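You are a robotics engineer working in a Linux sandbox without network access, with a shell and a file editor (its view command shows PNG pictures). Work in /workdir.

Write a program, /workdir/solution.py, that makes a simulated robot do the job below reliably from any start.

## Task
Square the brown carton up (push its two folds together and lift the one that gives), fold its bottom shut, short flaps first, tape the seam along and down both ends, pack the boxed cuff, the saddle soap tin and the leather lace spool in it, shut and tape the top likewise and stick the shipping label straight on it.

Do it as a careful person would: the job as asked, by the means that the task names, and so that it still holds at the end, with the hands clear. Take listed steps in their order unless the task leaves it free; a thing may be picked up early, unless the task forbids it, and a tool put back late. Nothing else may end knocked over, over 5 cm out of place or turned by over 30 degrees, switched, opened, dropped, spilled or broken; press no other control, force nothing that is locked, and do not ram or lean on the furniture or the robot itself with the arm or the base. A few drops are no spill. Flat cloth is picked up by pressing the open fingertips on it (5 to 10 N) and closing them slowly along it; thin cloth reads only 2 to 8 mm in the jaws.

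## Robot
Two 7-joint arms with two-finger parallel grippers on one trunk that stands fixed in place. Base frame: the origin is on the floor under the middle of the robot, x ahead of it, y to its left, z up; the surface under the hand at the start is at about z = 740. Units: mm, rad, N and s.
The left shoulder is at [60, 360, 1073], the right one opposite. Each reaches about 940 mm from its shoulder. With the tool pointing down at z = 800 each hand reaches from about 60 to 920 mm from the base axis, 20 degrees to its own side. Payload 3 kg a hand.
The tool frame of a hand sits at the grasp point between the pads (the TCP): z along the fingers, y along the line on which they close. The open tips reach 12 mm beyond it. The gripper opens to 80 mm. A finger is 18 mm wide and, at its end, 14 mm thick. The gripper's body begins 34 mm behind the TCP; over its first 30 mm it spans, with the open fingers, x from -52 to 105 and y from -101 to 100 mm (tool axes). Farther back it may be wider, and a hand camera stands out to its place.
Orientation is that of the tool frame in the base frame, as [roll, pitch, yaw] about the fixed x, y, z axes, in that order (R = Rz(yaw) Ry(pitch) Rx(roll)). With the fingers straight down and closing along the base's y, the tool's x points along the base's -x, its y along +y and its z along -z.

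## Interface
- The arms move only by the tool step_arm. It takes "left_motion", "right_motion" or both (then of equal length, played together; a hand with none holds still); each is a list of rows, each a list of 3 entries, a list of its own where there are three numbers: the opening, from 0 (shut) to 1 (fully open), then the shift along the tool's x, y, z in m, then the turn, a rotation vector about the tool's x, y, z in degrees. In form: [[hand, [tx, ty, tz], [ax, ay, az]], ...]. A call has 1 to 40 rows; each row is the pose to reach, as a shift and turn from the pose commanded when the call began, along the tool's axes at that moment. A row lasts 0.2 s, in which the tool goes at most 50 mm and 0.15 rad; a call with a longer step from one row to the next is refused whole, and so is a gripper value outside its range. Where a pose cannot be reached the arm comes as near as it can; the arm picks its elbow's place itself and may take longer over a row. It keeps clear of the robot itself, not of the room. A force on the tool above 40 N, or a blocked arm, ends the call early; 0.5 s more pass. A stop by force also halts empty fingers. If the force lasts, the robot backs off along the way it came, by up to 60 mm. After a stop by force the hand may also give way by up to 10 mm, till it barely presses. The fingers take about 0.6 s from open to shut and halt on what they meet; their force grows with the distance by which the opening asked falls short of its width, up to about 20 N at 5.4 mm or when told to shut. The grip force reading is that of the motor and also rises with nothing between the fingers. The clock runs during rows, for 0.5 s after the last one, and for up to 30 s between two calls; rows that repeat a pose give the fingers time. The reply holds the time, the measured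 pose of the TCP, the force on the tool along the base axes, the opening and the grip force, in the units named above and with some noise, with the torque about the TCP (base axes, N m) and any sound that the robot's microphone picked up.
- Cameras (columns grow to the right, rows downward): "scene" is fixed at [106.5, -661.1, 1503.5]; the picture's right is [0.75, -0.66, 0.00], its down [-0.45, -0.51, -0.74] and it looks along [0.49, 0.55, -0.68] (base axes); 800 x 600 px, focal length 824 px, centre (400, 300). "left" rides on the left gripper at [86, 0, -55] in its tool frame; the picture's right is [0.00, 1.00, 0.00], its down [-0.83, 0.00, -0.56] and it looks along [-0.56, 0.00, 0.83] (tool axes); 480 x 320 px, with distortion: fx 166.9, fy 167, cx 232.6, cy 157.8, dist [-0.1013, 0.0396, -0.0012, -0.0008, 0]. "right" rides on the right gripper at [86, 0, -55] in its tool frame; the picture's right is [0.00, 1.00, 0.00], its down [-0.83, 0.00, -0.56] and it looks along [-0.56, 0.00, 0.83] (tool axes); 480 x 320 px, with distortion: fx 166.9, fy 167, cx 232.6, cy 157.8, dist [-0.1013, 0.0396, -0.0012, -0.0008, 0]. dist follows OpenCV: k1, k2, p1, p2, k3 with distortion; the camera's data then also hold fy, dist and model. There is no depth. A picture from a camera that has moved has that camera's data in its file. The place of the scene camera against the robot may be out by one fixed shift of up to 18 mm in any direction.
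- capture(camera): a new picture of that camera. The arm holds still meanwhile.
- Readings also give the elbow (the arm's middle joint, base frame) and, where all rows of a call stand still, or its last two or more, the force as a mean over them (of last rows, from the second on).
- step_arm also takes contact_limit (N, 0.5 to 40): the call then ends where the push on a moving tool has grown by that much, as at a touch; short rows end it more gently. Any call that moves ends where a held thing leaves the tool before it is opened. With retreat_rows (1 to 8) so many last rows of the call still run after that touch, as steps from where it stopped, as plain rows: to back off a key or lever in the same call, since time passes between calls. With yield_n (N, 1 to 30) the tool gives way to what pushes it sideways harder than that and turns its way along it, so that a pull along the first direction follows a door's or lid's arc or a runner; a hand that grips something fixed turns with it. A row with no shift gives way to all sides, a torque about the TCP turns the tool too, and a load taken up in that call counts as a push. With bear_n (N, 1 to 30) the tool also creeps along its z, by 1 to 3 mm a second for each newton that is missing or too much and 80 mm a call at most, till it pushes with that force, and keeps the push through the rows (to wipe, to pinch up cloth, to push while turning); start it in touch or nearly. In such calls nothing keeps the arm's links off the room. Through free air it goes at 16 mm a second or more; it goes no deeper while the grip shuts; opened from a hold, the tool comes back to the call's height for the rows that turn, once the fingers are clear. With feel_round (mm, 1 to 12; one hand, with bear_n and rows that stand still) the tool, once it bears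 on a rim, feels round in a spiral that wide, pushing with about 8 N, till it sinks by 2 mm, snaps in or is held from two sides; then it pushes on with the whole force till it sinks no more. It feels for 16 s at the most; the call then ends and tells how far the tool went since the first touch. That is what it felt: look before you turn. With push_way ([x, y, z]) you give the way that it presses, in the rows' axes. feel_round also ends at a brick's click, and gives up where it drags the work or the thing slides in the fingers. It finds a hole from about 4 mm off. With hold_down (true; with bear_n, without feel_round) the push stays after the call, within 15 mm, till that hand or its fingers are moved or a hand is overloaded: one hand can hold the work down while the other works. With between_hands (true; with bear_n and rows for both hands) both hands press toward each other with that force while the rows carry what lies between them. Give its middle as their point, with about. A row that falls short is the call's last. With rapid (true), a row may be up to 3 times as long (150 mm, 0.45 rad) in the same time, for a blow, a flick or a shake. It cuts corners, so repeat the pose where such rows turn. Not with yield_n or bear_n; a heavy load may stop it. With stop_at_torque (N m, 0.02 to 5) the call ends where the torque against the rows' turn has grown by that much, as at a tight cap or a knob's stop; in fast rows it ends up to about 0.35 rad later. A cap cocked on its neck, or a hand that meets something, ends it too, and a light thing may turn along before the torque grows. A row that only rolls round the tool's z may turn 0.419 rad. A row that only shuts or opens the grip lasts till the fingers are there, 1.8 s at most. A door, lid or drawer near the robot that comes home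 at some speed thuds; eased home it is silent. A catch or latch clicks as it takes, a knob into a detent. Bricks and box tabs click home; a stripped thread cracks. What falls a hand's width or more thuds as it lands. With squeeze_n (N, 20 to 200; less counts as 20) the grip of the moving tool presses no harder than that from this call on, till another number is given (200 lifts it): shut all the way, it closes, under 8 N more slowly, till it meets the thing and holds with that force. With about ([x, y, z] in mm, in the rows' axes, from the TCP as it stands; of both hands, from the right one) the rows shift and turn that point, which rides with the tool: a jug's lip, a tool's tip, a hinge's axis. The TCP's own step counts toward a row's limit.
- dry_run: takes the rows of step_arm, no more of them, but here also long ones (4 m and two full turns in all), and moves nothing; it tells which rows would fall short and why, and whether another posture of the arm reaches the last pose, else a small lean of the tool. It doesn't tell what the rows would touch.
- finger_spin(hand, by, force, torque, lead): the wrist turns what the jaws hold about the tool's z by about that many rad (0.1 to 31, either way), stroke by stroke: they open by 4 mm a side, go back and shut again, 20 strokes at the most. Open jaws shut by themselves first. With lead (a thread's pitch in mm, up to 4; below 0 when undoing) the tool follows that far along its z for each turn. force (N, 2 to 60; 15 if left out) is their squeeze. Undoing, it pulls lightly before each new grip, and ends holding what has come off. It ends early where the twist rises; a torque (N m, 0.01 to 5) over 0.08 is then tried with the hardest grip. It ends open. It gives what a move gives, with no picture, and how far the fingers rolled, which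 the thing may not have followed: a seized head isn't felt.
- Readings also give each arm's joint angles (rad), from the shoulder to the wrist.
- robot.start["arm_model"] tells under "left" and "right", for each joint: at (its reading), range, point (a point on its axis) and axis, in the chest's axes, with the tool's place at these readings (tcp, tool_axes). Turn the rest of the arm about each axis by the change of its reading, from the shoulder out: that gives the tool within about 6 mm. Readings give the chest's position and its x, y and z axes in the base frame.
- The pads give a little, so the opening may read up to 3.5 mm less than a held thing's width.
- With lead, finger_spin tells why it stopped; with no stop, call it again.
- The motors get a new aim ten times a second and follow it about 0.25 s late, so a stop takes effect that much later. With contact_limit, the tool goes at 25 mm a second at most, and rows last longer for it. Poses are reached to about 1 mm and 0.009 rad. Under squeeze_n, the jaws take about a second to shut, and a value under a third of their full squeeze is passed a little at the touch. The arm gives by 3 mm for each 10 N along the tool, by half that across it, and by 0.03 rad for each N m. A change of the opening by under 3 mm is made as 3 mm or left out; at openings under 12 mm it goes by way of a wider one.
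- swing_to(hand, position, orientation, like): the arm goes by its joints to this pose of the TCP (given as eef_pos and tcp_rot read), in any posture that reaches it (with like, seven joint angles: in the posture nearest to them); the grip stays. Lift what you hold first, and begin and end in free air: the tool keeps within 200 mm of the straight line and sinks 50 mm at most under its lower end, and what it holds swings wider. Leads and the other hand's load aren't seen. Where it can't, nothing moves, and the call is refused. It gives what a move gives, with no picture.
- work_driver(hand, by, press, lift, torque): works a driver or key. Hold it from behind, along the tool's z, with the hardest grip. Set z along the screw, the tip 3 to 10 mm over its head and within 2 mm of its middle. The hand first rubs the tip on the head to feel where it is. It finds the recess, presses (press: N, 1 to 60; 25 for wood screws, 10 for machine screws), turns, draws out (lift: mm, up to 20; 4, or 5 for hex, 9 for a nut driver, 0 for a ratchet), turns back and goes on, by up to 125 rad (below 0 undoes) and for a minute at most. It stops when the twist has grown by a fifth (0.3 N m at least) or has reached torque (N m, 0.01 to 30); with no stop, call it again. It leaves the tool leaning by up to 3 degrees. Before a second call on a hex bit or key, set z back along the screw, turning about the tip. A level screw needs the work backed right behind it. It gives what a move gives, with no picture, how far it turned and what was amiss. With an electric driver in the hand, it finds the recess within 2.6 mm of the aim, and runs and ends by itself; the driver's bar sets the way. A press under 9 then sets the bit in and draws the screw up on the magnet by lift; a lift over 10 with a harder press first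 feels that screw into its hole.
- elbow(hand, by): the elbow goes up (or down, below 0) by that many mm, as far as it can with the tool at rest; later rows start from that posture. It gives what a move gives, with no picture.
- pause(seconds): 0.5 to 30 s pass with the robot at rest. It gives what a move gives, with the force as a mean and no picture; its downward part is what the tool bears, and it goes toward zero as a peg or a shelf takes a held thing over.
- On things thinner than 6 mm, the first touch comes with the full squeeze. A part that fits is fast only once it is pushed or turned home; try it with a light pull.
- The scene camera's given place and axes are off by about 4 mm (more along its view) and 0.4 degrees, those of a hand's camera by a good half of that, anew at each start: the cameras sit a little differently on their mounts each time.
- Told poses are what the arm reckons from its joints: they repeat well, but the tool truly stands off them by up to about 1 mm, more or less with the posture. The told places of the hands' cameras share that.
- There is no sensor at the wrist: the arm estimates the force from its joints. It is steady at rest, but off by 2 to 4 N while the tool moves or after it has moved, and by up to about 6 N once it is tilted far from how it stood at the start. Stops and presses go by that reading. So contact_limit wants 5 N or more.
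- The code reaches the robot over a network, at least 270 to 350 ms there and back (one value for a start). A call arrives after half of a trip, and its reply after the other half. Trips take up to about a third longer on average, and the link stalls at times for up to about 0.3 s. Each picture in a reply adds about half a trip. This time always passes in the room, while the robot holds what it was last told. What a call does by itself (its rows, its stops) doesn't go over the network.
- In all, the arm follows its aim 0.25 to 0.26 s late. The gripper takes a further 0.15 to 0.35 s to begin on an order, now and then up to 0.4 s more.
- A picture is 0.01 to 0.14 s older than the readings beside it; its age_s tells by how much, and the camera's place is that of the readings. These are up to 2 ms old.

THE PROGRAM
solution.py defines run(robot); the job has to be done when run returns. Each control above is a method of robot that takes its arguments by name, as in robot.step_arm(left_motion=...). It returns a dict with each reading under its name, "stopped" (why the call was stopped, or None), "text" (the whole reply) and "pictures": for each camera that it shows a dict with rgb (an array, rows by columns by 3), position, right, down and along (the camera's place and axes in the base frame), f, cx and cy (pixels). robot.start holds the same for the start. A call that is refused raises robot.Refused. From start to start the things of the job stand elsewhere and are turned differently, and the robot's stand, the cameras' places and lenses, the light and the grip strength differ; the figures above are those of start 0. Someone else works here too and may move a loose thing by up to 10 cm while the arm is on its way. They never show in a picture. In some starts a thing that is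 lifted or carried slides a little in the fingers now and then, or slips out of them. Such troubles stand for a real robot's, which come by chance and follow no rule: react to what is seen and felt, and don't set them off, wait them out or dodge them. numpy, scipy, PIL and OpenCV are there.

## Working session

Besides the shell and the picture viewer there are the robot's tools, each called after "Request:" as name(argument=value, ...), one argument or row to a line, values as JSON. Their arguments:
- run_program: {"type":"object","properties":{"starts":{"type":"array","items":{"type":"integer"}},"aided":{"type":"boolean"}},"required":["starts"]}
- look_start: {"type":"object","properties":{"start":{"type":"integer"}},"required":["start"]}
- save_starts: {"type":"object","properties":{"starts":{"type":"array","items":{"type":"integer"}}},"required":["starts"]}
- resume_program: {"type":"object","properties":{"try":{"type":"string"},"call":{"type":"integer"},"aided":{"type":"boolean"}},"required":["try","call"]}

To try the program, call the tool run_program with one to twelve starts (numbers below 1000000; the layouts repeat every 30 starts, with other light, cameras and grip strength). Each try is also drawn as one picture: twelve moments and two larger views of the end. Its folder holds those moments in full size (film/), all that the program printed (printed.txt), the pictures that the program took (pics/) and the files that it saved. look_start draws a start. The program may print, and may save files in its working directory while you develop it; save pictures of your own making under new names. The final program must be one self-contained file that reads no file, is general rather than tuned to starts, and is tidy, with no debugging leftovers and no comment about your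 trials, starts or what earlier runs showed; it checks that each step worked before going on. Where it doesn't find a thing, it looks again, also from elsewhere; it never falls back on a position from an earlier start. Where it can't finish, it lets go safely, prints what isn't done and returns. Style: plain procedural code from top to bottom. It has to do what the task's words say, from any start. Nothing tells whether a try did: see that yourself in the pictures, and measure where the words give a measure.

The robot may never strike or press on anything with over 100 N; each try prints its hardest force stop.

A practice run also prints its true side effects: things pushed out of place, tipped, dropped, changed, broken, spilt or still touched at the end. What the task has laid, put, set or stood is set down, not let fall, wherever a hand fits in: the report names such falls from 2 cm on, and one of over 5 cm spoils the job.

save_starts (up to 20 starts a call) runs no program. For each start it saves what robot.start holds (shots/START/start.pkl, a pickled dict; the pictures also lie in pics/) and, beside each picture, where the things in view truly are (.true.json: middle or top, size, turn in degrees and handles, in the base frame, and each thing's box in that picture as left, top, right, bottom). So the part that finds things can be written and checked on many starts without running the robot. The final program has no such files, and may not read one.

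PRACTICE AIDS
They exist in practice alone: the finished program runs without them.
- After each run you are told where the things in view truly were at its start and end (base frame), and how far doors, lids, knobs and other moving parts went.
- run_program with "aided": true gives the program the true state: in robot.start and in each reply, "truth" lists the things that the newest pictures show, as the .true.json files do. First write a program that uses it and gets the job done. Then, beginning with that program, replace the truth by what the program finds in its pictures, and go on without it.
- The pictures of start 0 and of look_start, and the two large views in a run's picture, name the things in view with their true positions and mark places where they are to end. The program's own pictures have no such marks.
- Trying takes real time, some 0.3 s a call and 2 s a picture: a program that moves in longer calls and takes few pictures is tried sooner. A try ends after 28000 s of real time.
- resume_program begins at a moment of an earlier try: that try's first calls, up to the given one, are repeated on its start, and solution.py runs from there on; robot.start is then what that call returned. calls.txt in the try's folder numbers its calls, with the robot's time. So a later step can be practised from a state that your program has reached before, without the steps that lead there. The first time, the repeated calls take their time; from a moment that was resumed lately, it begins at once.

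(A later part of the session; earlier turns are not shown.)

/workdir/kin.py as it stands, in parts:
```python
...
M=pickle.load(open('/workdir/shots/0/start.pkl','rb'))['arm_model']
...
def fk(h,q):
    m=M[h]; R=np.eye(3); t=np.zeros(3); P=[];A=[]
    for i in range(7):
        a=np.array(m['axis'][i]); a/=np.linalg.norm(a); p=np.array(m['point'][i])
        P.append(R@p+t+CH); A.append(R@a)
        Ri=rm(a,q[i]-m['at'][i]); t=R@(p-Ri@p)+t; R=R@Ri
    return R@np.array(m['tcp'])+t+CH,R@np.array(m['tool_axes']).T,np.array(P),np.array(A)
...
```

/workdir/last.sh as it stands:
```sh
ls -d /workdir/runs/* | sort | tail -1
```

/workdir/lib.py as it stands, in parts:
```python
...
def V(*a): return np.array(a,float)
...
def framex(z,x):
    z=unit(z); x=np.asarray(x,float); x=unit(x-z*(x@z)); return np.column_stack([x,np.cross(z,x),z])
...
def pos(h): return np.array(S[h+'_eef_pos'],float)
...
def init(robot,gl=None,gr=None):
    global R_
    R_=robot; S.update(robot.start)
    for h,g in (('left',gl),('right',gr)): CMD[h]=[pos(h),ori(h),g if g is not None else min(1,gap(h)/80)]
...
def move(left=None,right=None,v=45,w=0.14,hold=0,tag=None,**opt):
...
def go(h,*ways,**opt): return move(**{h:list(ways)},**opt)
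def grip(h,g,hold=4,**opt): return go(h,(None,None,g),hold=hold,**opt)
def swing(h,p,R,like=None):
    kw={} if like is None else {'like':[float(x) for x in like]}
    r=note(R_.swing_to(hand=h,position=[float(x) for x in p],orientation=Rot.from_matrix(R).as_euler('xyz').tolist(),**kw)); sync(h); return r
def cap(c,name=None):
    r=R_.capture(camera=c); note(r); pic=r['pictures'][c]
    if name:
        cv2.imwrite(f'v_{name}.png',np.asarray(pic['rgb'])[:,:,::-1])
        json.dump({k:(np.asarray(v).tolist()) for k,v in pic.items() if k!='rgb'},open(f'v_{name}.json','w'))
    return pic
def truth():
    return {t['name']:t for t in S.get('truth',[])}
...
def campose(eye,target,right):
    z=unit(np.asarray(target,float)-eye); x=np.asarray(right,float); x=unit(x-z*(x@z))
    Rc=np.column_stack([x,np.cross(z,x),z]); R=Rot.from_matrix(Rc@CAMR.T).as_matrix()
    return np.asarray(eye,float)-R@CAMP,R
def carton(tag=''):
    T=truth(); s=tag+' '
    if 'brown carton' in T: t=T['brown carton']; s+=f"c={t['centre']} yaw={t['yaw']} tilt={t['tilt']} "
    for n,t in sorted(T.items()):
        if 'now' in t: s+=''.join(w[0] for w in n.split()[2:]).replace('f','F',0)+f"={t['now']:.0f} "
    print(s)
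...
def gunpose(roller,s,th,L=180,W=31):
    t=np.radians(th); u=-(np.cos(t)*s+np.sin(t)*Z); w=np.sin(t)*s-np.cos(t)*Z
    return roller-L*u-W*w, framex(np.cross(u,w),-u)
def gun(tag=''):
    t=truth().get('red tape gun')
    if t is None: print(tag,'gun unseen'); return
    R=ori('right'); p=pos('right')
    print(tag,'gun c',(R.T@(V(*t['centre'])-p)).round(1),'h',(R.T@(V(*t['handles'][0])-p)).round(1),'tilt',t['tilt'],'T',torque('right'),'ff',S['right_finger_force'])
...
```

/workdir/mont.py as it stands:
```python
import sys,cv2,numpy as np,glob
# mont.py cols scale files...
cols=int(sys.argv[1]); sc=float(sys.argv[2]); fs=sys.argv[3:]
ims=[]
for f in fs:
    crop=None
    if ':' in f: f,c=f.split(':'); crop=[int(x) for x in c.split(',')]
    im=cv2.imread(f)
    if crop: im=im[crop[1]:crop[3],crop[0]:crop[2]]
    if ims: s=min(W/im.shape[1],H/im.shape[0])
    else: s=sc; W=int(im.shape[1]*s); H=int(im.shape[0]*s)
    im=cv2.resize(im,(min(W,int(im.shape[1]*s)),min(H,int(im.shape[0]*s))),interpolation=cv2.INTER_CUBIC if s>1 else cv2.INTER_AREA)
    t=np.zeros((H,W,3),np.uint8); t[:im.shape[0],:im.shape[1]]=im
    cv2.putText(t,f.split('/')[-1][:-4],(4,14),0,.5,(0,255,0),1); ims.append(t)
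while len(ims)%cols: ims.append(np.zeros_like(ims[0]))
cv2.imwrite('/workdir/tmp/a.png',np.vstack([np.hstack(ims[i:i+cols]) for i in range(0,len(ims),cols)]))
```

Request:
resume_program(
  try="017_start26",
  call=87,
  aided=true,
)

```text
start 26: the program ran to its end; ended at 222 s after 18 calls; force stops 0; side effects: none; picture: runs/018_start26/film.png
truly, at the start (base frame, mm): brown carton middle [500.0, 95.0, 742.0], turned -90.0 degrees; boxed cuff middle [588.0, 428.0, 758.0], turned -116.0 degrees; brown carton inside top [455.0, 95.0, 818.0], turned -90.0 degrees; saddle soap tin middle [660.0, 239.0, 753.0], turned -30.0 degrees; leather lace spool middle [465.0, 386.0, 758.0], turned 152.0 degrees; shipping label middle [610.0, -365.0, 815.0], turned -90.0 degrees; brown carton back wall middle [500.0, -55.0, 751.0], turned to 178.0 degrees (shut 90.0, open 0.0); brown carton back bottom flap middle [411.0, -55.0, 751.0], turned to 0.0 degrees (shut 90.0, open 0.0); brown carton back top flap middle [589.0, -55.0, 751.0], turned to 0.0 degrees (shut 90.0, open 0.0); red tape gun middle [440.0, -381.0, 769.0], turned 90.0 degrees; brown carton front bottom flap middle [411.0, 95.0, 742.0], turned to 0.0 degrees (shut 90.0, open 0.0); brown carton front top flap middle [589.0, 95.0, 742.0], turned to 0.0 degrees (shut 90.0, open 0.0); brown carton left wall middle [500.0, 125.0, 748.0], turned to 2.0 degrees (shut 90.0, open 0.0); label feeder middle [636.0, -365.0, 777.0], turned -90.0 degrees; brown carton left bottom flap middle [415.0, 125.0, 748.0], turned to 0.0 degrees (shut 90.0, open 0.0); brown carton left top flap middle [585.0, 125.0, 748.0], turned to 0.0 degrees (shut 90.0, open 0.0)
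truly, at the end (base frame, mm): brown carton middle [496.0, 24.0, 866.0], turned 0.0 degrees; boxed cuff middle [588.0, 428.0, 758.0], turned -116.0 degrees; brown carton inside top [495.0, 101.0, 911.0], turned 0.0 degrees; saddle soap tin middle [660.0, 239.0, 753.0], turned -30.0 degrees; leather lace spool middle [465.0, 385.0, 758.0], turned 153.0 degrees; shipping label middle [610.0, -365.0, 815.0], turned -90.0 degrees; brown carton back bottom flap middle [502.0, 150.0, 944.0], turned to 45.7 degrees (shut 90.0, open 0.0); brown carton front bottom flap middle [496.0, 49.0, 946.0], turned to 39.8 degrees (shut 90.0, open 0.0); brown carton back wall middle [501.0, 178.0, 866.0], turned to 92.6 degrees (shut 90.0, open 0.0); brown carton right bottom flap middle [567.0, 103.0, 910.0], turned to 94.4 degrees (shut 90.0, open 0.0); brown carton left bottom flap middle [430.0, 99.0, 912.0], turned to 92.5 degrees (shut 90.0, open 0.0); brown carton right wall middle [605.0, 102.0, 866.0], turned to 87.4 degrees (shut 90.0, open 0.0); brown carton left wall middle [392.0, 101.0, 866.0], turned to 87.4 degrees (shut 90.0, open 0.0); brown carton front top flap middle [496.0, 24.0, 778.0], turned to -0.5 degrees (shut 90.0, open 0.0); brown carton right top flap middle [605.0, 101.0, 782.0], turned to 0.0 degrees (shut 90.0, open 0.0); brown carton left top flap middle [392.0, 101.0, 782.0], turned to -0.0 degrees (shut 90.0, open 0.0)
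truly, parts that move: brown carton back wall turns from 90 (shut) to 0 (open) degrees: 178 at the start, 90 to 178 on the way, 92.6 at the end; brown carton back bottom flap turns from 90 (shut) to 0 (open) degrees: 0 at the start, 0 to 89 on the way, 45.7 at the end; brown carton back top flap turns from 90 (shut) to 0 (open) degrees: 0 at the start, 0 to 2.4 on the way, 2.4 at the end; brown carton front bottom flap turns from 90 (shut) to 0 (open) degrees: 0 at the start, -0.4 to 78.6 on the way, 39.8 at the end; brown carton front top flap turns from 90 (shut) to 0 (open) degrees: 0 at the start, -0.5 to 1.3 on the way, -0.5 at the end; brown carton left wall turns from 90 (shut) to 0 (open) degrees: 2 at the start, 2 to 90 on the way, 87.4 at the end; brown carton left bottom flap turns from 90 (shut) to 0 (open) degrees: 0 at the start, 0 to 164.8 on the way, 92.5 at the end; brown carton left top flap turns from 90 (shut) to 0 (open) degrees: 0 at the start, 0 to 0 on the way, -0 at the end
=-0 ftf=1 lbf=92 ltf=-0 lw=87 rbf=94 rtf=0 rw=87 
[208] up R p=[499.5, 22.3, 1047.2] e=[0.0, -0.7, -0.3] a=0.3 F=[-1.0, 1.3, 1.5] g=40.0 
 c=[496.0, 22.0, 866.0] yaw=0.0 tilt=90 bbf=0 bw=93 fbf=-0 ftf=1 lbf=92 ltf=-0 lw=87 rbf=94 rtf=0 rw=87 
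(array([499. ,  98.5, 866. ]), array([0.99998908, 0.00467285, 0.        ]))
[210] pre L p=[497.7, 246.7, 976.4] e=[-0.6, 0.5, 0.4] a=0.3 F=[1.2, 1.8, -3.3] g=80.0 R p=[499.4, -50.0, 976.2] e=[-0.3, -0.8, 0.2] a=0.4 F=[-1.6, 2.4, 1.5] g=80.0 
 c=[496.0, 22.0, 866.0] yaw=0.0 tilt=90 bbf=0 btf=1 bw=93 fbf=-0 ftf=1 lbf=92 ltf=-0 lw=87 rbf=94 rw=87 
[212] fold20 L p=[499.3, 210.9, 967.4] e=[0.8, 1.3, 2.5] a=0.3 F=[0.4, 4.2, 3.0] g=80.0 R p=[499.9, -14.3, 967.5] e=[0.4, -1.7, 2.6] a=0.5 F=[-2.5, -0.7, 6.2] g=80.0 
 c=[496.0, 22.0, 866.0] yaw=0.0 tilt=90 bbf=18 btf=1 bw=93 fbf=17 ftf=1 lbf=92 lw=87 rbf=94 rtf=0 rw=87 
[214] fold30 L p=[499.7, 202.7, 960.3] e=[1.2, 1.2, 3.2] a=0.6 F=[-0.3, 4.6, 5.1] g=80.0 R p=[499.8, -5.9, 959.7] e=[0.3, -1.4, 2.6] a=0.7 F=[-2.1, -2.2, 6.4] g=80.0 
 c=[496.0, 22.0, 866.0] yaw=0.0 tilt=90 bbf=27 btf=1 bw=93 fbf=27 ftf=1 lbf=92 lw=87 rbf=94 rtf=0 rw=87 
[215] fold60 L p=[500.2, 190.1, 931.7] e=[1.6, -0.5, 2.0] a=0.7 F=[-0.6, 0.3, 5.0] g=80.0 R p=[499.3, 7.0, 933.5] e=[-0.1, 0.6, 3.8] a=0.9 F=[-0.7, 3.2, 9.2] g=80.0 
 c=[496.0, 22.0, 866.0] yaw=0.0 tilt=90 bbf=57 btf=1 bw=93 fbf=55 ftf=1 lbf=92 lw=87 rbf=94 rtf=0 rw=87 
[217] fold80 L p=[500.9, 192.9, 920.4] e=[2.3, -1.1, 3.4] a=0.8 F=[0.2, -1.4, 10.1] g=80.0 R p=[499.6, 4.0, 922.2] e=[0.2, 1.0, 5.2] a=1.1 F=[-3.3, 4.5, 12.2] g=80.0 
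 c=[496.0, 21.0, 866.0] yaw=0.0 tilt=90 bbf=71 btf=1 bw=93 fbf=67 ftf=1 lbf=92 lw=87 rbf=94 rtf=0 rw=87 
[218] fold90 L p=[500.6, 195.9, 916.2] e=[2.1, -1.0, 3.2] a=0.8 F=[1.3, -1.9, 11.2] g=80.0 R p=[499.5, 0.3, 919.1] e=[0.0, 0.2, 6.1] a=1.1 F=[-3.1, 3.9, 14.4] g=80.0 
 c=[496.0, 24.0, 866.0] yaw=0.0 tilt=90 bbf=80 btf=2 bw=93 fbf=68 ftf=-0 lbf=92 lw=87 rbf=94 rtf=0 rw=87 
[219] fold100 L p=[500.7, 195.2, 912.8] e=[2.2, -1.0, 3.4] a=0.7 F=[3.4, -0.1, 9.3] g=80.0 R p=[499.6, 1.6, 915.6] e=[0.1, 0.8, 6.2] a=1.4 F=[-5.1, 4.5, 16.6] g=80.0 
 c=[496.0, 24.0, 866.0] yaw=0.0 tilt=90 bbf=89 btf=2 bw=93 fbf=78 ftf=-0 lbf=92 lw=87 rbf=94 rtf=0 rw=87 
[222] up L p=[500.4, 225.3, 1012.4] e=[-0.2, 0.1, -0.4] a=0.2 F=[1.4, -0.3, -2.1] g=80.0 R p=[499.2, -28.7, 1015.6] e=[-0.5, -0.3, 0.0] a=0.4 F=[-3.3, 1.1, -0.1] g=80.0 
 c=[496.0, 24.0, 866.0] yaw=0.0 tilt=90 bbf=46 bw=93 fbf=40 ftf=-0 lbf=92 ltf=-0 lw=87 rbf=94 rtf=0 rw=87
```

```bash
cd /workdir && ls runs/00[3-8]_start26/ | grep -v json | tr '\n' ' '
```

```text
runs/003_start26/: calls.txt film film.png pics printed.txt solution.py v_feed.png v_gun1.png v_gun2.png v_gun3.png v_gun4.png v_s.png  runs/004_start26/: calls.txt film film.png pics printed.txt solution.py v_g1.png v_g2.png v_g3.png v_g4.png v_g5.png v_g6.png v_l1.png v_l2.png v_l3.png  runs/005_start26/: calls.txt film film.png pics printed.txt solution.py v_a.png v_b.png v_bl.png v_br.png v_c10.png v_c20.png v_c30.png v_c45.png v_c5.png v_c60.png v_c75.png v_c90.png v_d.png  runs/006_start26/: calls.txt film film.png pics printed.txt solution.py v_a.png v_b.png v_c.png v_d.png v_sb.png v_sc.png v_sd.png  runs/007_start26/: calls.txt film film.png pics printed.txt solution.py v_a.png v_b.png v_c.png v_d.png v_e.png v_f.png v_g.png v_h.png v_i.png  runs/008_start26/: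 calls.txt film film.png pics printed.txt solution.py v_a1.png v_a2.png v_a3.png v_b1.png v_b2.png v_b3.png v_c1.png v_c2.png v_c3.png 
```

```bash
cd /workdir && python mont.py 2 1.5 runs/006_start26/v_a.png runs/006_start26/v_b.png runs/007_start26/v_c.png runs/008_start26/v_b2.png && cat runs/006_start26/solution.py
```

```text
import sys; sys.path.insert(0,'/workdir')
from lib import *
def run(robot):
    init(robot)
    R=framex(-Z,-Y); g=V(457,-421,769)
    go('right',(g+Z*100,R,.55),tag='over')
    go('right',g,v=20,hold=3,tag='at'); gun()
    grip('right',0,tag='shut'); cap('right','a'); cap('scene'); gun()
    go('right',g+Z*100,v=10,hold=3,tag='lift'); cap('right','b'); cap('scene','sb');gun()
    move(left=[campose(V(560,200,900),V(500,0,760),-X)],tag='l')
    go('right',g+Z*230,hold=3,tag='lift'); cap('scene');gun()
    go('right',gunpose(V(530,-100,860),Y,90),hold=3,tag='up'); cap('scene','sc');gun(); print(S['right_joint angles'])
    cap('left','c')
    go('right',gunpose(V(530,-100,775),Y,90),hold=3,tag='up'); 
    go('right',gunpose(V(530,-100,750),Y,90),contact_limit=8,tag='touch'); cap('scene','sd');gun();cap('left','d')
```

View /workdir/tmp/a.png

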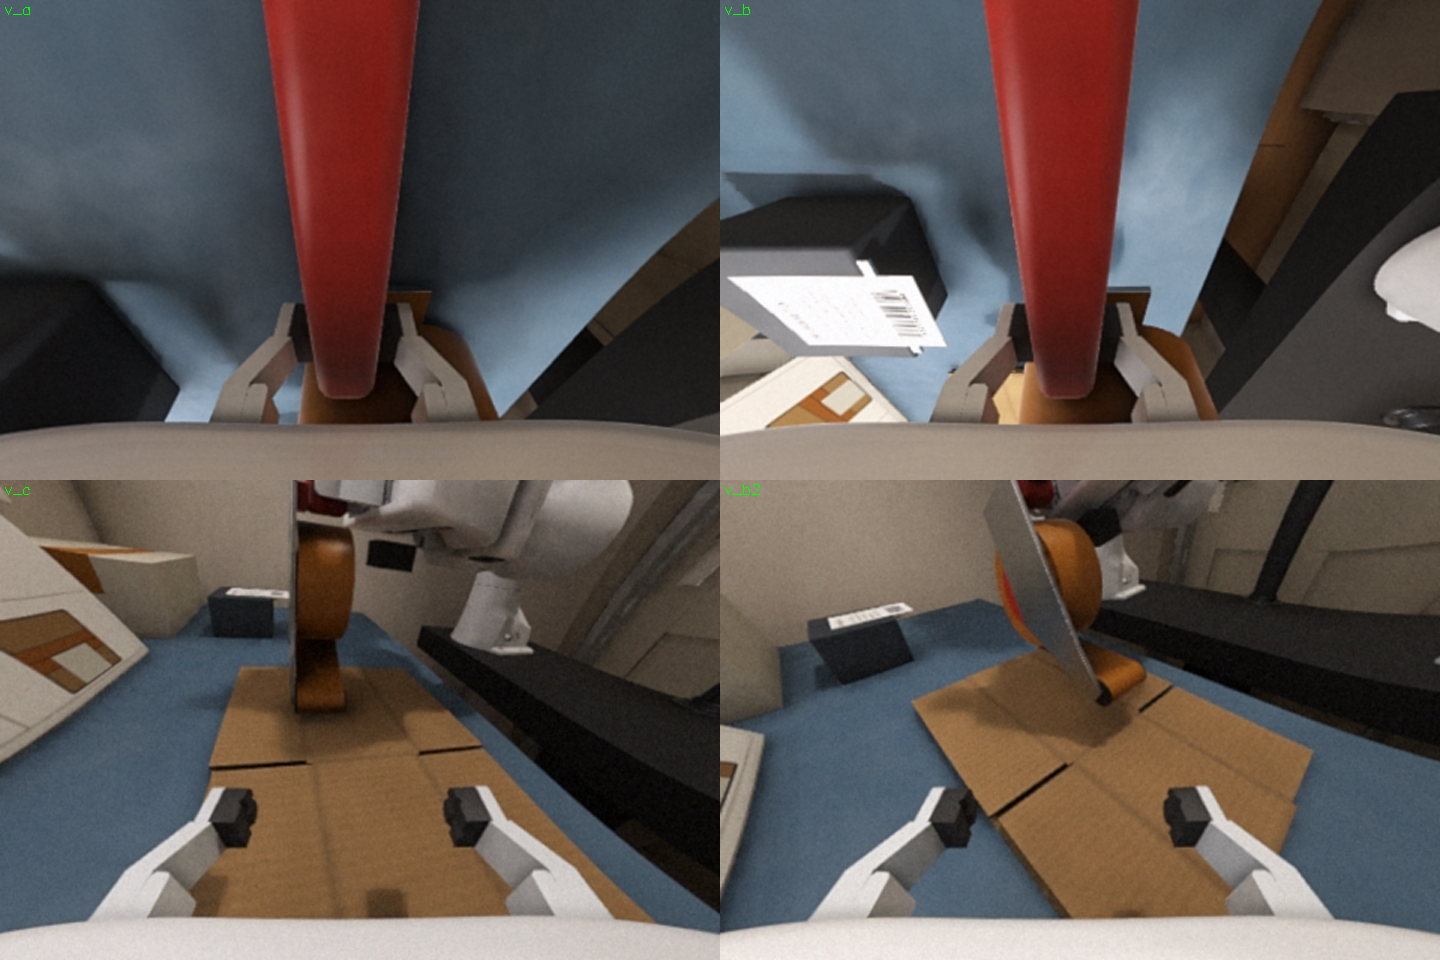

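```bash
cd /workdir && python mont.py 3 1.1 runs/004_start26/v_g1.png runs/004_start26/v_g2.png runs/004_start26/v_g3.png runs/004_start26/v_g4.png runs/004_start26/v_g5.png runs/004_start26/v_g6.png
```

```text
(no output)
```

View /workdir/tmp/a.png

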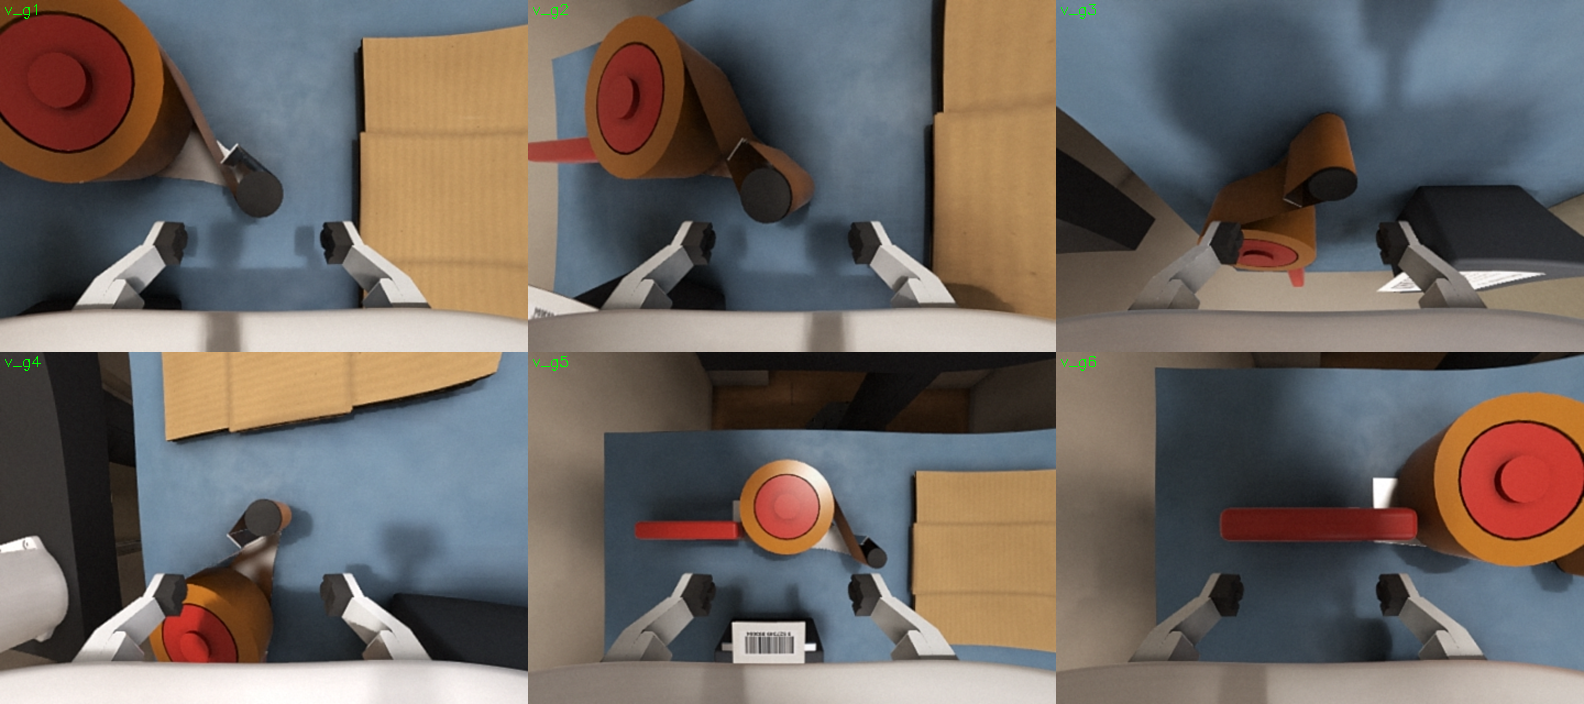

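```bash
cd /workdir && cat > solution.py <<'EOF'
import sys; sys.path.insert(0,'/workdir')
from lib import *
def run(robot):
    init(robot,1,1)
    c=V(498.5,101,919)
    R=framex(-Z,-Y); g=V(457,-421,769)
    move(left=[V(480,330,1080)],right=[V(480,-150,1080)])
    swing('right',g+Z*200,R,like=[-0.2,0.3,0,2.0,0,1.0,1.4]); print(S['right_joint angles'])
    go('right',(g+Z*100,R,.55),tag='over')
    go('right',g,v=20,hold=3,tag='at')
    grip('right',0,tag='shut')
    go('right',g+Z*260,hold=3,tag='lift'); cap('scene');gun()
    move(left=[campose(c+V(60,230,110),c+V(40,0,0),-X)],tag='l')
    s=-X
    go('right',gunpose(c+V(60,-150,100),s,70),gunpose(c+V(80,0,90),s,70),hold=3,tag='up'); cap('scene','sa');gun(); print(S['right_joint angles'])
    cap('left','a')
    go('right',gunpose(c+V(80,0,30),s,70),v=10,hold=3,tag='down'); carton()
    go('right',gunpose(c+V(80,0,0),s,70),contact_limit=10,tag='touch'); cap('left','b'); carton()
    p=pos('right'); print(gunpose(c+V(80,0,12),s,70)[0]-p)
    go('right',p-Z*2,hold=3,tag='more'); carton()
    go('right',p-Z*2+s*60,v=6,hold=3,tag='drag'); cap('left','c'); carton()
    go('right',p-Z*2+s*140,v=6,hold=3,tag='drag'); cap('left','d'); carton(); print(S['text'])
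    go('right',p+Z*40+s*140,v=6,hold=3,tag='lift'); cap('left','e'); carton(); print(list(truth()))
EOF
tail -1 runs/018_start26/calls.txt
```

```text
105 222.0 s capture
```

Request:
resume_program(
  try="018_start26",
  call=105,
  aided=true,
)

```text
start 26: the program ran to its end; ended at 262 s after 21 calls; force stops 0; side effects: none; picture: runs/019_start26/film.png
truly, at the start (base frame, mm): brown carton middle [500.0, 95.0, 742.0], turned -90.0 degrees; boxed cuff middle [588.0, 428.0, 758.0], turned -116.0 degrees; brown carton inside top [455.0, 95.0, 818.0], turned -90.0 degrees; saddle soap tin middle [660.0, 239.0, 753.0], turned -30.0 degrees; leather lace spool middle [465.0, 386.0, 758.0], turned 152.0 degrees; shipping label middle [610.0, -365.0, 815.0], turned -90.0 degrees; brown carton back wall middle [500.0, -55.0, 751.0], turned to 178.0 degrees (shut 90.0, open 0.0); brown carton back bottom flap middle [411.0, -55.0, 751.0], turned to 0.0 degrees (shut 90.0, open 0.0); brown carton back top flap middle [589.0, -55.0, 751.0], turned to 0.0 degrees (shut 90.0, open 0.0); red tape gun middle [440.0, -381.0, 769.0], turned 90.0 degrees; brown carton front bottom flap middle [411.0, 95.0, 742.0], turned to 0.0 degrees (shut 90.0, open 0.0); brown carton front top flap middle [589.0, 95.0, 742.0], turned to 0.0 degrees (shut 90.0, open 0.0); brown carton left wall middle [500.0, 125.0, 748.0], turned to 2.0 degrees (shut 90.0, open 0.0); label feeder middle [636.0, -365.0, 777.0], turned -90.0 degrees; brown carton left bottom flap middle [415.0, 125.0, 748.0], turned to 0.0 degrees (shut 90.0, open 0.0); brown carton left top flap middle [585.0, 125.0, 748.0], turned to 0.0 degrees (shut 90.0, open 0.0)
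truly, at the end (base frame, mm): brown carton middle [496.0, 24.0, 866.0], turned 0.0 degrees; boxed cuff middle [588.0, 428.0, 758.0], turned -116.0 degrees; brown carton inside top [495.0, 101.0, 911.0], turned 0.0 degrees; saddle soap tin middle [660.0, 239.0, 753.0], turned -30.0 degrees; leather lace spool middle [465.0, 385.0, 758.0], turned 153.0 degrees; shipping label middle [610.0, -365.0, 815.0], turned -90.0 degrees; brown carton back bottom flap middle [502.0, 150.0, 944.0], turned to 45.7 degrees (shut 90.0, open 0.0); brown carton back wall middle [501.0, 178.0, 866.0], turned to 92.6 degrees (shut 90.0, open 0.0); brown carton left bottom flap middle [430.0, 99.0, 912.0], turned to 92.5 degrees (shut 90.0, open 0.0); red tape gun middle [440.0, -381.0, 769.0], turned 90.0 degrees; brown carton right bottom flap middle [567.0, 103.0, 910.0], turned to 94.4 degrees (shut 90.0, open 0.0); brown carton front bottom flap middle [496.0, 49.0, 946.0], turned to 39.8 degrees (shut 90.0, open 0.0); brown carton left wall middle [392.0, 101.0, 866.0], turned to 87.4 degrees (shut 90.0, open 0.0); brown carton right wall middle [605.0, 102.0, 866.0], turned to 87.4 degrees (shut 90.0, open 0.0); brown carton back top flap middle [501.0, 177.0, 778.0], turned to 1.7 degrees (shut 90.0, open 0.0); brown carton left top flap middle [392.0, 101.0, 782.0], turned to -0.0 degrees (shut 90.0, open 0.0)
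truly, parts that move: brown carton back wall turns from 90 (shut) to 0 (open) degrees: 178 at the start, 91.9 to 178 on the way, 92.6 at the end; brown carton back bottom flap turns from 90 (shut) to 0 (open) degrees: 0 at the start, 0 to 89 on the way, 45.7 at the end; brown carton back top flap turns from 90 (shut) to 0 (open) degrees: 0 at the start, 0 to 2.4 on the way, 1.7 at the end; brown carton front bottom flap turns from 90 (shut) to 0 (open) degrees: 0 at the start, -0.4 to 78.6 on the way, 39.8 at the end; brown carton front top flap turns from 90 (shut) to 0 (open) degrees: 0 at the start, -0.5 to 1.3 on the way, -0.5 at the end; brown carton left wall turns from 90 (shut) to 0 (open) degrees: 2 at the start, 2 to 88.1 on the way, 87.4 at the end; brown carton left bottom flap turns from 90 (shut) to 0 (open) degrees: 0 at the start, 0 to 92.6 on the way, 92.5 at the end; brown carton left top flap turns from 90 (shut) to 0 (open) degrees: 0 at the start, 0 to 0 on the way, -0 at the end
1079.7] e=[0.0, 0.0, 0.0] a=0.0 F=[0.5, 0.7, -2.5] g=80.0  STOP:stopped in row 1 (right hand): the arm was blocked (forearm on something outside); the com
[242] up R p=[428.3, -427.2, 976.1] e=[0.0, 0.0, 0.0] a=0.0 F=[-0.1, 2.6, 1.1] g=0.0  STOP:stopped in row 1 (right hand): the arm was blocked (forearm on something outside); the com
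 gun c [-32.8 -19.4 209.1] h [ 60.4 -39.  202. ] tilt 0 T [-0.43 -0.07 -0.03] ff 25.4
[1.14, -1.251, -1.265, 2.606, -1.068, 1.442, -0.923]
[245] down R p=[428.7, -426.9, 975.9] e=[0.0, 0.0, 0.0] a=0.0 F=[-0.9, 2.5, 0.8] g=0.0  STOP:stopped in row 2 (right hand): the arm was blocked (forearm on something outside); the com
 c=[496.0, 24.0, 866.0] yaw=0.0 tilt=90 bbf=46 btf=2 bw=93 fbf=40 lbf=92 lw=87 rbf=94 rw=87 
[246] touch R p=[429.0, -426.6, 975.7] e=[0.0, 0.0, 0.0] a=0.0 F=[-0.8, 2.5, 0.4] g=0.0  STOP:stopped in row 1 (right hand): the arm was blocked (forearm on something outside); the com
 c=[496.0, 24.0, 866.0] yaw=0.0 tilt=90 bbf=46 btf=2 bw=93 fbf=40 lbf=92 lw=87 rbf=94 rw=87 
[117.06684545 527.6        135.04729618]
[249] more R p=[429.2, -426.4, 975.7] e=[0.0, 0.0, 0.0] a=0.0 F=[-0.7, 2.6, 0.7] g=0.0  STOP:stopped in row 2 (right hand): the arm was blocked (forearm on something outside); the com
 c=[496.0, 24.0, 866.0] yaw=0.0 tilt=90 bbf=46 btf=2 bw=93 fbf=40 lbf=92 lw=87 rbf=94 rw=87 
[252] drag R p=[428.9, -426.3, 976.8] e=[0.0, 0.0, 0.0] a=0.0 F=[-0.2, 2.5, 2.4] g=0.0  STOP:stopped in row 2 (right hand): the arm was blocked (forearm on something outside); the com
 c=[496.0, 24.0, 866.0] yaw=0.0 tilt=90 bbf=46 btf=2 bw=93 fbf=40 lbf=92 lw=87 rbf=94 rw=87 
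[254] drag R p=[426.4, -425.2, 976.1] e=[0.0, 0.0, 0.0] a=0.0 F=[-1.2, 1.6, 2.1] g=0.0  STOP:stopped in row 2 (right hand): the arm was blocked (forearm on something outside); the com
 c=[496.0, 24.0, 866.0] yaw=0.0 tilt=90 bbf=46 btf=2 bw=93 fbf=40 lbf=92 lw=87 rbf=94 rw=87 
taken
[261] lift R p=[289.5, -426.4, 1015.8] e=[0.5, 0.2, 0.1] a=0.0 F=[-1.5, 1.8, 1.6] g=0.0 
 c=[496.0, 24.0, 866.0] yaw=0.0 tilt=90 bbf=46 btf=2 bw=93 fbf=40 lbf=92 ltf=-0 lw=87 rbf=94 rw=87 
['brown carton', 'boxed cuff', 'brown carton inside', 'saddle soap tin', 'leather lace spool', 'shipping label', 'brown carton back bottom flap', 'brown carton back wall', 'brown carton left bottom flap', 'brown carton right bottom flap', 'red tape gun', 'brown carton front bottom flap', 'brown carton left wall', 'brown carton right wall', 'brown carton back top flap', 'brown carton left top flap']
```

```bash
cd /workdir && head -12 runs/019_start26/printed.txt | cut -c1-260; python -c "
import kin,numpy as np
print(kin.M['right']['range']); print(kin.M['right']['at']); print(kin.M['right']['axis']);print(kin.M['right']['point'])"
```

```text
[1.114, -1.285, -1.14, 2.573, -0.969, 1.546, -0.927]
[230] over R p=[424.3, -430.5, 1001.6] e=[0.0, 0.0, 0.0] a=0.0 F=[-1.4, 0.7, 1.5] g=43.9  STOP:stopped in row 2 (right hand): the arm was blocked; the commanded pose is now the measured
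[234] at R p=[427.5, -430.0, 977.0] e=[0.0, 0.0, 0.0] a=0.0 F=[-1.2, 1.3, 0.5] g=43.9  STOP:stopped in row 3 (right hand): the arm was blocked (forearm on something outside); the com
[236] shut R p=[427.9, -429.6, 976.0] e=[0.0, 0.0, 0.0] a=0.0 F=[-1.3, 1.6, 0.7] g=0.0  STOP:stopped in row 1 (right hand): the arm was blocked (forearm on something outside); the com
[238] lift R p=[428.0, -429.3, 976.1] e=[0.0, 0.0, 0.0] a=0.0 F=[-1.3, 1.7, 0.8] g=0.0  STOP:stopped in row 1 (right hand): the arm was blocked (forearm on something outside); the com
 gun c [-35.6 -20.1 209. ] h [ 57.5 -40.4 202.2] tilt 0 T [-0.11 -0.09 -0.02] ff 25.1
[240] l L p=[480.3, 331.0, 1079.7] e=[0.0, 0.0, 0.0] a=0.0 F=[0.5, 0.7, -2.5] g=80.0  STOP:stopped in row 1 (right hand): the arm was blocked (forearm on something outside); the com
[242] up R p=[428.3, -427.2, 976.1] e=[0.0, 0.0, 0.0] a=0.0 F=[-0.1, 2.6, 1.1] g=0.0  STOP:stopped in row 1 (right hand): the arm was blocked (forearm on something outside); the com
 gun c [-32.8 -19.4 209.1] h [ 60.4 -39.  202. ] tilt 0 T [-0.43 -0.07 -0.03] ff 25.4
[1.14, -1.251, -1.265, 2.606, -1.068, 1.442, -0.923]
[245] down R p=[428.7, -426.9, 975.9] e=[0.0, 0.0, 0.0] a=0.0 F=[-0.9, 2.5, 0.8] g=0.0  STOP:stopped in row 2 (right hand): the arm was blocked (forearm on something outside); the com
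 c=[496.0, 24.0, 866.0] yaw=0.0 tilt=90 bbf=46 btf=2 bw=93 fbf=40 lbf=92 lw=87 rbf=94 rw=87 
[[-2.86234, 2.86234], [-1.72788, 1.72788], [-2.86234, 2.86234], [0.10472, 3.03687], [-2.86234, 2.86234], [-0.57596, 3.12414], [-3.64774, 2.07694]]
[0.36634, -0.0295, 0.09495, 2.10312, 0.00349, 1.06727, 0.45989]
[[0.0, 0.0, 1.0], [-0.3583, 0.9336, 0.0], [-0.0275, -0.0106, 0.9996], [-0.4451, 0.8955, -0.0028], [0.7852, 0.3888, -0.482], [-0.4436, 0.8962, 0.0002], [0.0005, 0.0005, -1.0]]
[[60.0, -360.0, 0.0], [60.0, -360.0, 0.0], [51.3, -363.3, 315.9], [125.1, -326.6, 318.3], [462.2, -159.5, 205.5], [462.2, -159.5, 205.5], [541.1, -120.4, 98.5]]
```

View /workdir/runs/019_start26/film.png

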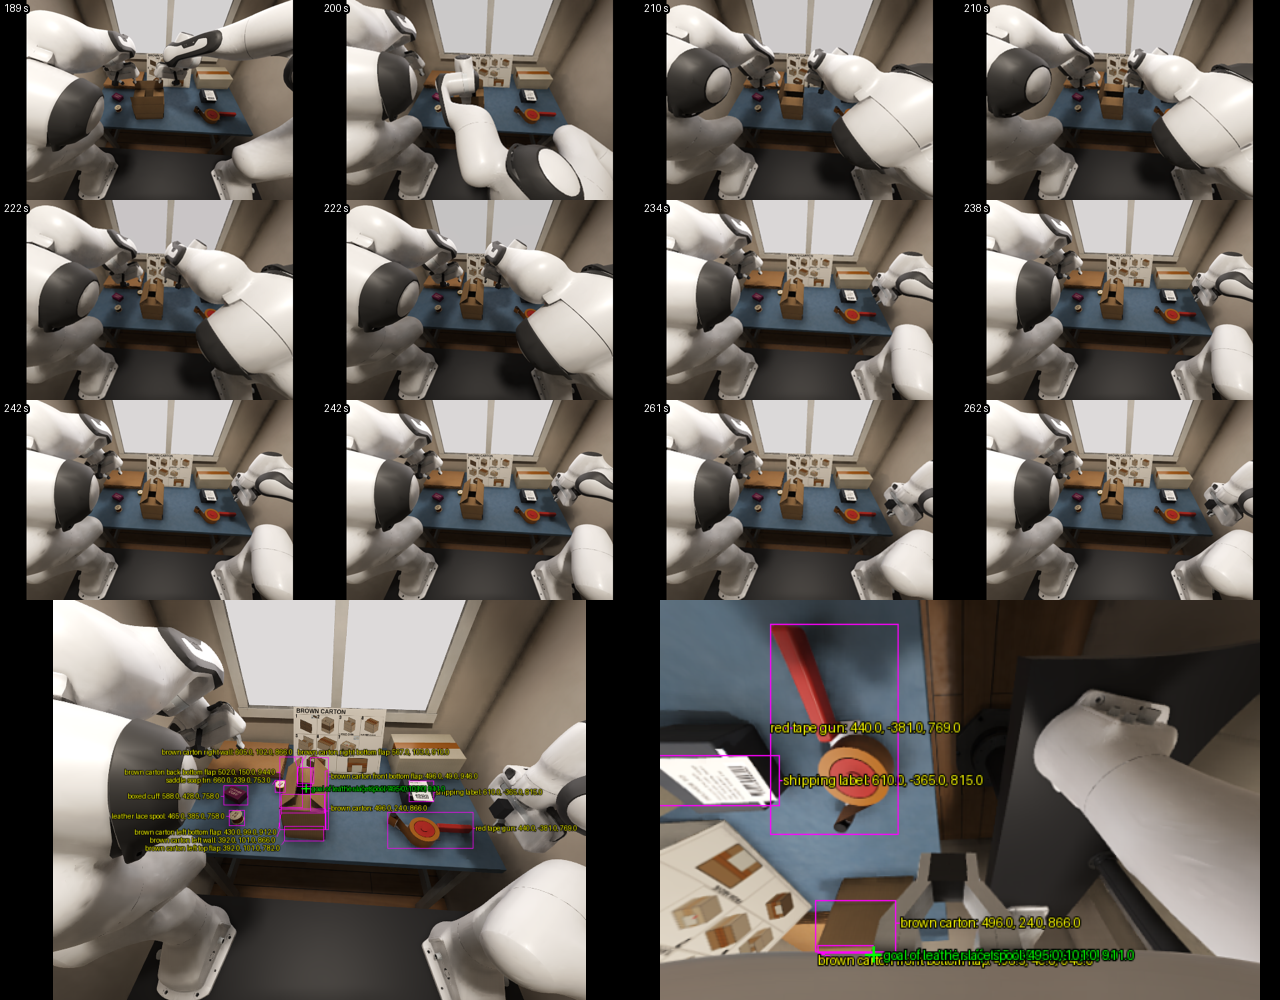

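```bash
cd /workdir && cat >> lib.py <<'EOF'
import kin
def joints(h): return np.array(S[h+'_joint angles'],float)
def upright(h,p,R,q7s=(-2.5,-1,.5)):
    "joint angles for the pose with the elbow high and the joints off their limits"
    lo,hi=np.array(kin.M[h]['range']).T; out=[]
    for q7 in q7s:
      for q5 in (0,-1.3,1.3):
        q=V(0,.2,0,2.1,q5,1.0,q7)
        for k in range(70):
            p0,R0,P,A=kin.fk(h,q); e=np.r_[(p-p0)/300,Rot.from_matrix(R@R0.T).as_rotvec()]
            J=np.vstack([np.cross(A,p0-P).T/300,A.T]); Jp=J.T@np.linalg.inv(J@J.T+1e-3*np.eye(6)); dq=Jp@e
            if k<60:
                g=.03*(1/(q-lo+.05)**2-1/(hi-q+.05)**2); g[2]-=.3*q[2]; dq+=(np.eye(7)-Jp@J)@np.clip(g,-.15,.15)
            q=np.clip(q+dq*min(1,.3/(np.abs(dq).max()+1e-9)),lo,hi)
        m=min((q-lo).min(),(hi-q).min())
        if np.linalg.norm(e)<5e-3: out.append((min(m,.5)*2-.3*abs(q[2])-.1*abs(q[4]),q))
    return max(out,key=lambda x:x[0])[1] if out else None
def jump(h,p,R):
    q=upright(h,np.asarray(p,float),R); swing(h,p,R,like=q); print('jump',h,q.round(2),joints(h).round(2),S[h+'_elbow'])
EOF
sed -i "s/    swing('right',g+Z\*200.*/    jump('right',g+Z*200,R)/" solution.py
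```

```text
(no output)
```

Request:
resume_program(
  try="018_start26",
  call=105,
  aided=true,
)

```text
start 26: the program ran to its end; ended at 268 s after 21 calls; force stops 0; side effects: order gun is still touched; picture: runs/020_start26/film.png
truly, at the start (base frame, mm): brown carton middle [500.0, 95.0, 742.0], turned -90.0 degrees; boxed cuff middle [588.0, 428.0, 758.0], turned -116.0 degrees; brown carton inside top [455.0, 95.0, 818.0], turned -90.0 degrees; saddle soap tin middle [660.0, 239.0, 753.0], turned -30.0 degrees; leather lace spool middle [465.0, 386.0, 758.0], turned 152.0 degrees; shipping label middle [610.0, -365.0, 815.0], turned -90.0 degrees; brown carton back wall middle [500.0, -55.0, 751.0], turned to 178.0 degrees (shut 90.0, open 0.0); brown carton back bottom flap middle [411.0, -55.0, 751.0], turned to 0.0 degrees (shut 90.0, open 0.0); brown carton back top flap middle [589.0, -55.0, 751.0], turned to 0.0 degrees (shut 90.0, open 0.0); red tape gun middle [440.0, -381.0, 769.0], turned 90.0 degrees; brown carton front bottom flap middle [411.0, 95.0, 742.0], turned to 0.0 degrees (shut 90.0, open 0.0); brown carton front top flap middle [589.0, 95.0, 742.0], turned to 0.0 degrees (shut 90.0, open 0.0); brown carton left wall middle [500.0, 125.0, 748.0], turned to 2.0 degrees (shut 90.0, open 0.0); label feeder middle [636.0, -365.0, 777.0], turned -90.0 degrees; brown carton left bottom flap middle [415.0, 125.0, 748.0], turned to 0.0 degrees (shut 90.0, open 0.0); brown carton left top flap middle [585.0, 125.0, 748.0], turned to 0.0 degrees (shut 90.0, open 0.0)
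truly, at the end (base frame, mm): brown carton middle [452.0, -33.0, 866.0], turned -15.0 degrees; boxed cuff middle [588.0, 428.0, 758.0], turned -116.0 degrees; saddle soap tin middle [660.0, 239.0, 753.0], turned -30.0 degrees; leather lace spool middle [465.0, 385.0, 758.0], turned 153.0 degrees; shipping label middle [610.0, -365.0, 815.0], turned -90.0 degrees; red tape gun middle [433.0, 87.0, 1113.0], turned -46.0 degrees; brown carton back wall middle [499.0, 113.0, 866.0], turned to 92.6 degrees (shut 90.0, open 0.0); brown carton back bottom flap middle [492.0, 87.0, 944.0], turned to 45.8 degrees (shut 90.0, open 0.0); brown carton front bottom flap middle [458.0, -14.0, 950.0], turned to 31.0 degrees (shut 90.0, open 0.0); brown carton left bottom flap middle [409.0, 56.0, 911.0], turned to 92.8 degrees (shut 90.0, open 0.0); brown carton back top flap middle [499.0, 113.0, 778.0], turned to -0.3 degrees (shut 90.0, open 0.0); brown carton left wall middle [372.0, 68.0, 866.0], turned to 87.4 degrees (shut 90.0, open 0.0); brown carton right top flap middle [580.0, 12.0, 781.0], turned to -1.3 degrees (shut 90.0, open 0.0); brown carton left top flap middle [373.0, 68.0, 781.0], turned to 0.2 degrees (shut 90.0, open 0.0); brown carton front top flap middle [453.0, -30.0, 778.0], turned to 4.6 degrees (shut 90.0, open 0.0); card bundle middle [840.0, 425.0, 761.0], turned -90.0 degrees
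truly, parts that move: brown carton back wall turns from 90 (shut) to 0 (open) degrees: 178 at the start, 91.4 to 178 on the way, 92.6 at the end; brown carton back bottom flap turns from 90 (shut) to 0 (open) degrees: 0 at the start, 0 to 63.7 on the way, 45.8 at the end; brown carton back top flap turns from 90 (shut) to 0 (open) degrees: 0 at the start, -0.4 to 1.7 on the way, -0.3 at the end; brown carton front bottom flap turns from 90 (shut) to 0 (open) degrees: 0 at the start, 0 to 39.8 on the way, 31 at the end; brown carton front top flap turns from 90 (shut) to 0 (open) degrees: 0 at the start, -0.5 to 4.6 on the way, 4.6 at the end; brown carton left wall turns from 90 (shut) to 0 (open) degrees: 2 at the start, 2 to 88.6 on the way, 87.4 at the end; brown carton left bottom flap turns from 90 (shut) to 0 (open) degrees: 0 at the start, 0 to 93 on the way, 92.8 at the end; brown carton left top flap turns from 90 (shut) to 0 (open) degrees: 0 at the start, 0 to 0.2 on the way, 0.2 at the end
jump right [-0.14 -0.28 -0.01  2.67 -0.    0.75 -1.72] [-0.14 -0.28 -0.01  2.67 -0.01  0.75 -1.72] [49.9, -359.9, 1399.1]
[228] over R p=[455.8, -421.1, 870.1] e=[-1.2, -0.1, 1.1] a=0.1 F=[-0.4, 1.7, 1.4] g=43.9 
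[231] at R p=[455.8, -421.1, 769.1] e=[-1.2, -0.1, 0.1] a=0.1 F=[-1.3, 1.7, 1.1] g=43.9 
[233] shut R p=[455.8, -421.2, 769.2] e=[-1.2, -0.2, 0.2] a=0.1 F=[-1.1, 2.7, 1.7] g=21.9 
[236] lift R p=[456.4, -421.7, 1029.2] e=[-0.6, -0.7, 0.2] a=0.2 F=[-0.8, 2.5, -3.8] g=21.9 
 gun c [-39.7  17.3   0.3] h [53.3 -0.5  0.1] tilt 0 T [-0.6   0.03 -0.21] ff 32.1
[240] l L p=[551.4, 264.2, 951.7] e=[0.2, -0.0, -0.4] a=0.2 F=[2.6, 0.7, -4.7] g=80.0 
[247] up R p=[545.1, 100.8, 1189.5] e=[-1.0, -0.2, 0.8] a=0.6 F=[-1.0, 4.0, -1.7] g=21.9 
 gun c [-40.   18.6  -0.1] h [53.3  0.8 -0.5] tilt 90 T [-0.45  0.51 -0.48] ff 32.6
[0.206, 0.122, 0.358, 2.019, 1.864, 1.089, 0.579]
[251] down R p=[544.2, 102.1, 1136.7] e=[-1.9, 1.1, 8.0] a=1.4 F=[-1.8, 5.7, 14.9] g=22.1 
 c=[497.0, 21.0, 866.0] yaw=-2.0 tilt=89 bbf=64 btf=-0 bw=91 fbf=31 lbf=92 lw=89 rbf=94 rtf=0 rw=89 
[253] touch R p=[544.8, 100.6, 1099.6] e=[-1.3, -0.4, 0.9] a=0.4 F=[-0.9, 4.0, -3.6] g=21.9 
 c=[483.0, 17.0, 866.0] yaw=-18.0 tilt=90 bbf=46 btf=-0 bw=92 fbf=31 lbf=92 ltf=0 lw=88 rbf=94 rw=88 
[ 1.26684545  0.4        11.14729618]
[255] more R p=[543.5, 100.4, 1098.7] e=[-1.3, -0.2, 1.1] a=0.3 F=[-1.2, 4.1, -2.2] g=21.9 
 c=[483.0, 17.0, 866.0] yaw=-18.0 tilt=90 bbf=46 btf=-0 bw=92 fbf=31 lbf=92 ltf=0 lw=88 rbf=96 rw=88 
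[259] drag R p=[484.2, 100.0, 1098.8] e=[-0.6, -0.6, 1.2] a=0.4 F=[-0.4, 4.5, -2.0] g=21.9 
 c=[477.0, 8.0, 866.0] yaw=-22.0 tilt=90 bbf=46 btf=-0 bw=92 fbf=31 lbf=92 ltf=0 lw=88 rbf=94 rtf=-1 rw=88 
[263] drag R p=[403.7, 100.5, 1099.2] e=[-1.1, -0.1, 1.6] a=0.3 F=[-1.9, 3.4, -3.4] g=21.9 
 c=[457.0, -16.0, 866.0] yaw=-23.0 tilt=90 bbf=46 btf=-0 bw=92 fbf=31 lbf=93 ltf=0 lw=88 rbf=94 rw=88 
taken
[267] lift R p=[403.9, 99.8, 1141.3] e=[-0.9, -0.8, 1.7] a=0.3 F=[-2.3, 3.8, -3.7] g=21.9 
 c=[452.0, -33.0, 866.0] yaw=-15.0 tilt=90 bbf=46 btf=-0 bw=93 fbf=31 lbf=93 lw=87 rbf=94 rtf=-1 rw=87 
['brown carton', 'boxed cuff', 'brown carton inside', 'saddle soap tin', 'leather lace spool', 'shipping label', 'red tape gun', 'brown carton back wall', 'brown carton back bottom flap', 'brown carton front bottom flap', 'brown carton left bottom flap', 'brown carton back top flap', 'brown carton right bottom flap', 'brown carton right wall', 'brown carton left wall', 'brown carton right top flap']
```

```bash
cd /workdir && d=$(./last.sh) && python mont.py 2 1.4 $d/v_a.png $d/v_b.png $d/v_c.png $d/v_d.png; cat $d/calls.txt | tail -22 | head -14
```

```text
105 222.0 s capture
106 223.9 s step_arm
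107 227.0 s swing_to
108 228.5 s step_arm
109 230.9 s step_arm
110 233.2 s step_arm
111 236.0 s step_arm
112 236.4 s capture
113 240.4 s step_arm
114 246.8 s step_arm
115 247.2 s capture
116 247.8 s capture
117 250.7 s step_arm
118 252.8 s step_arm
```

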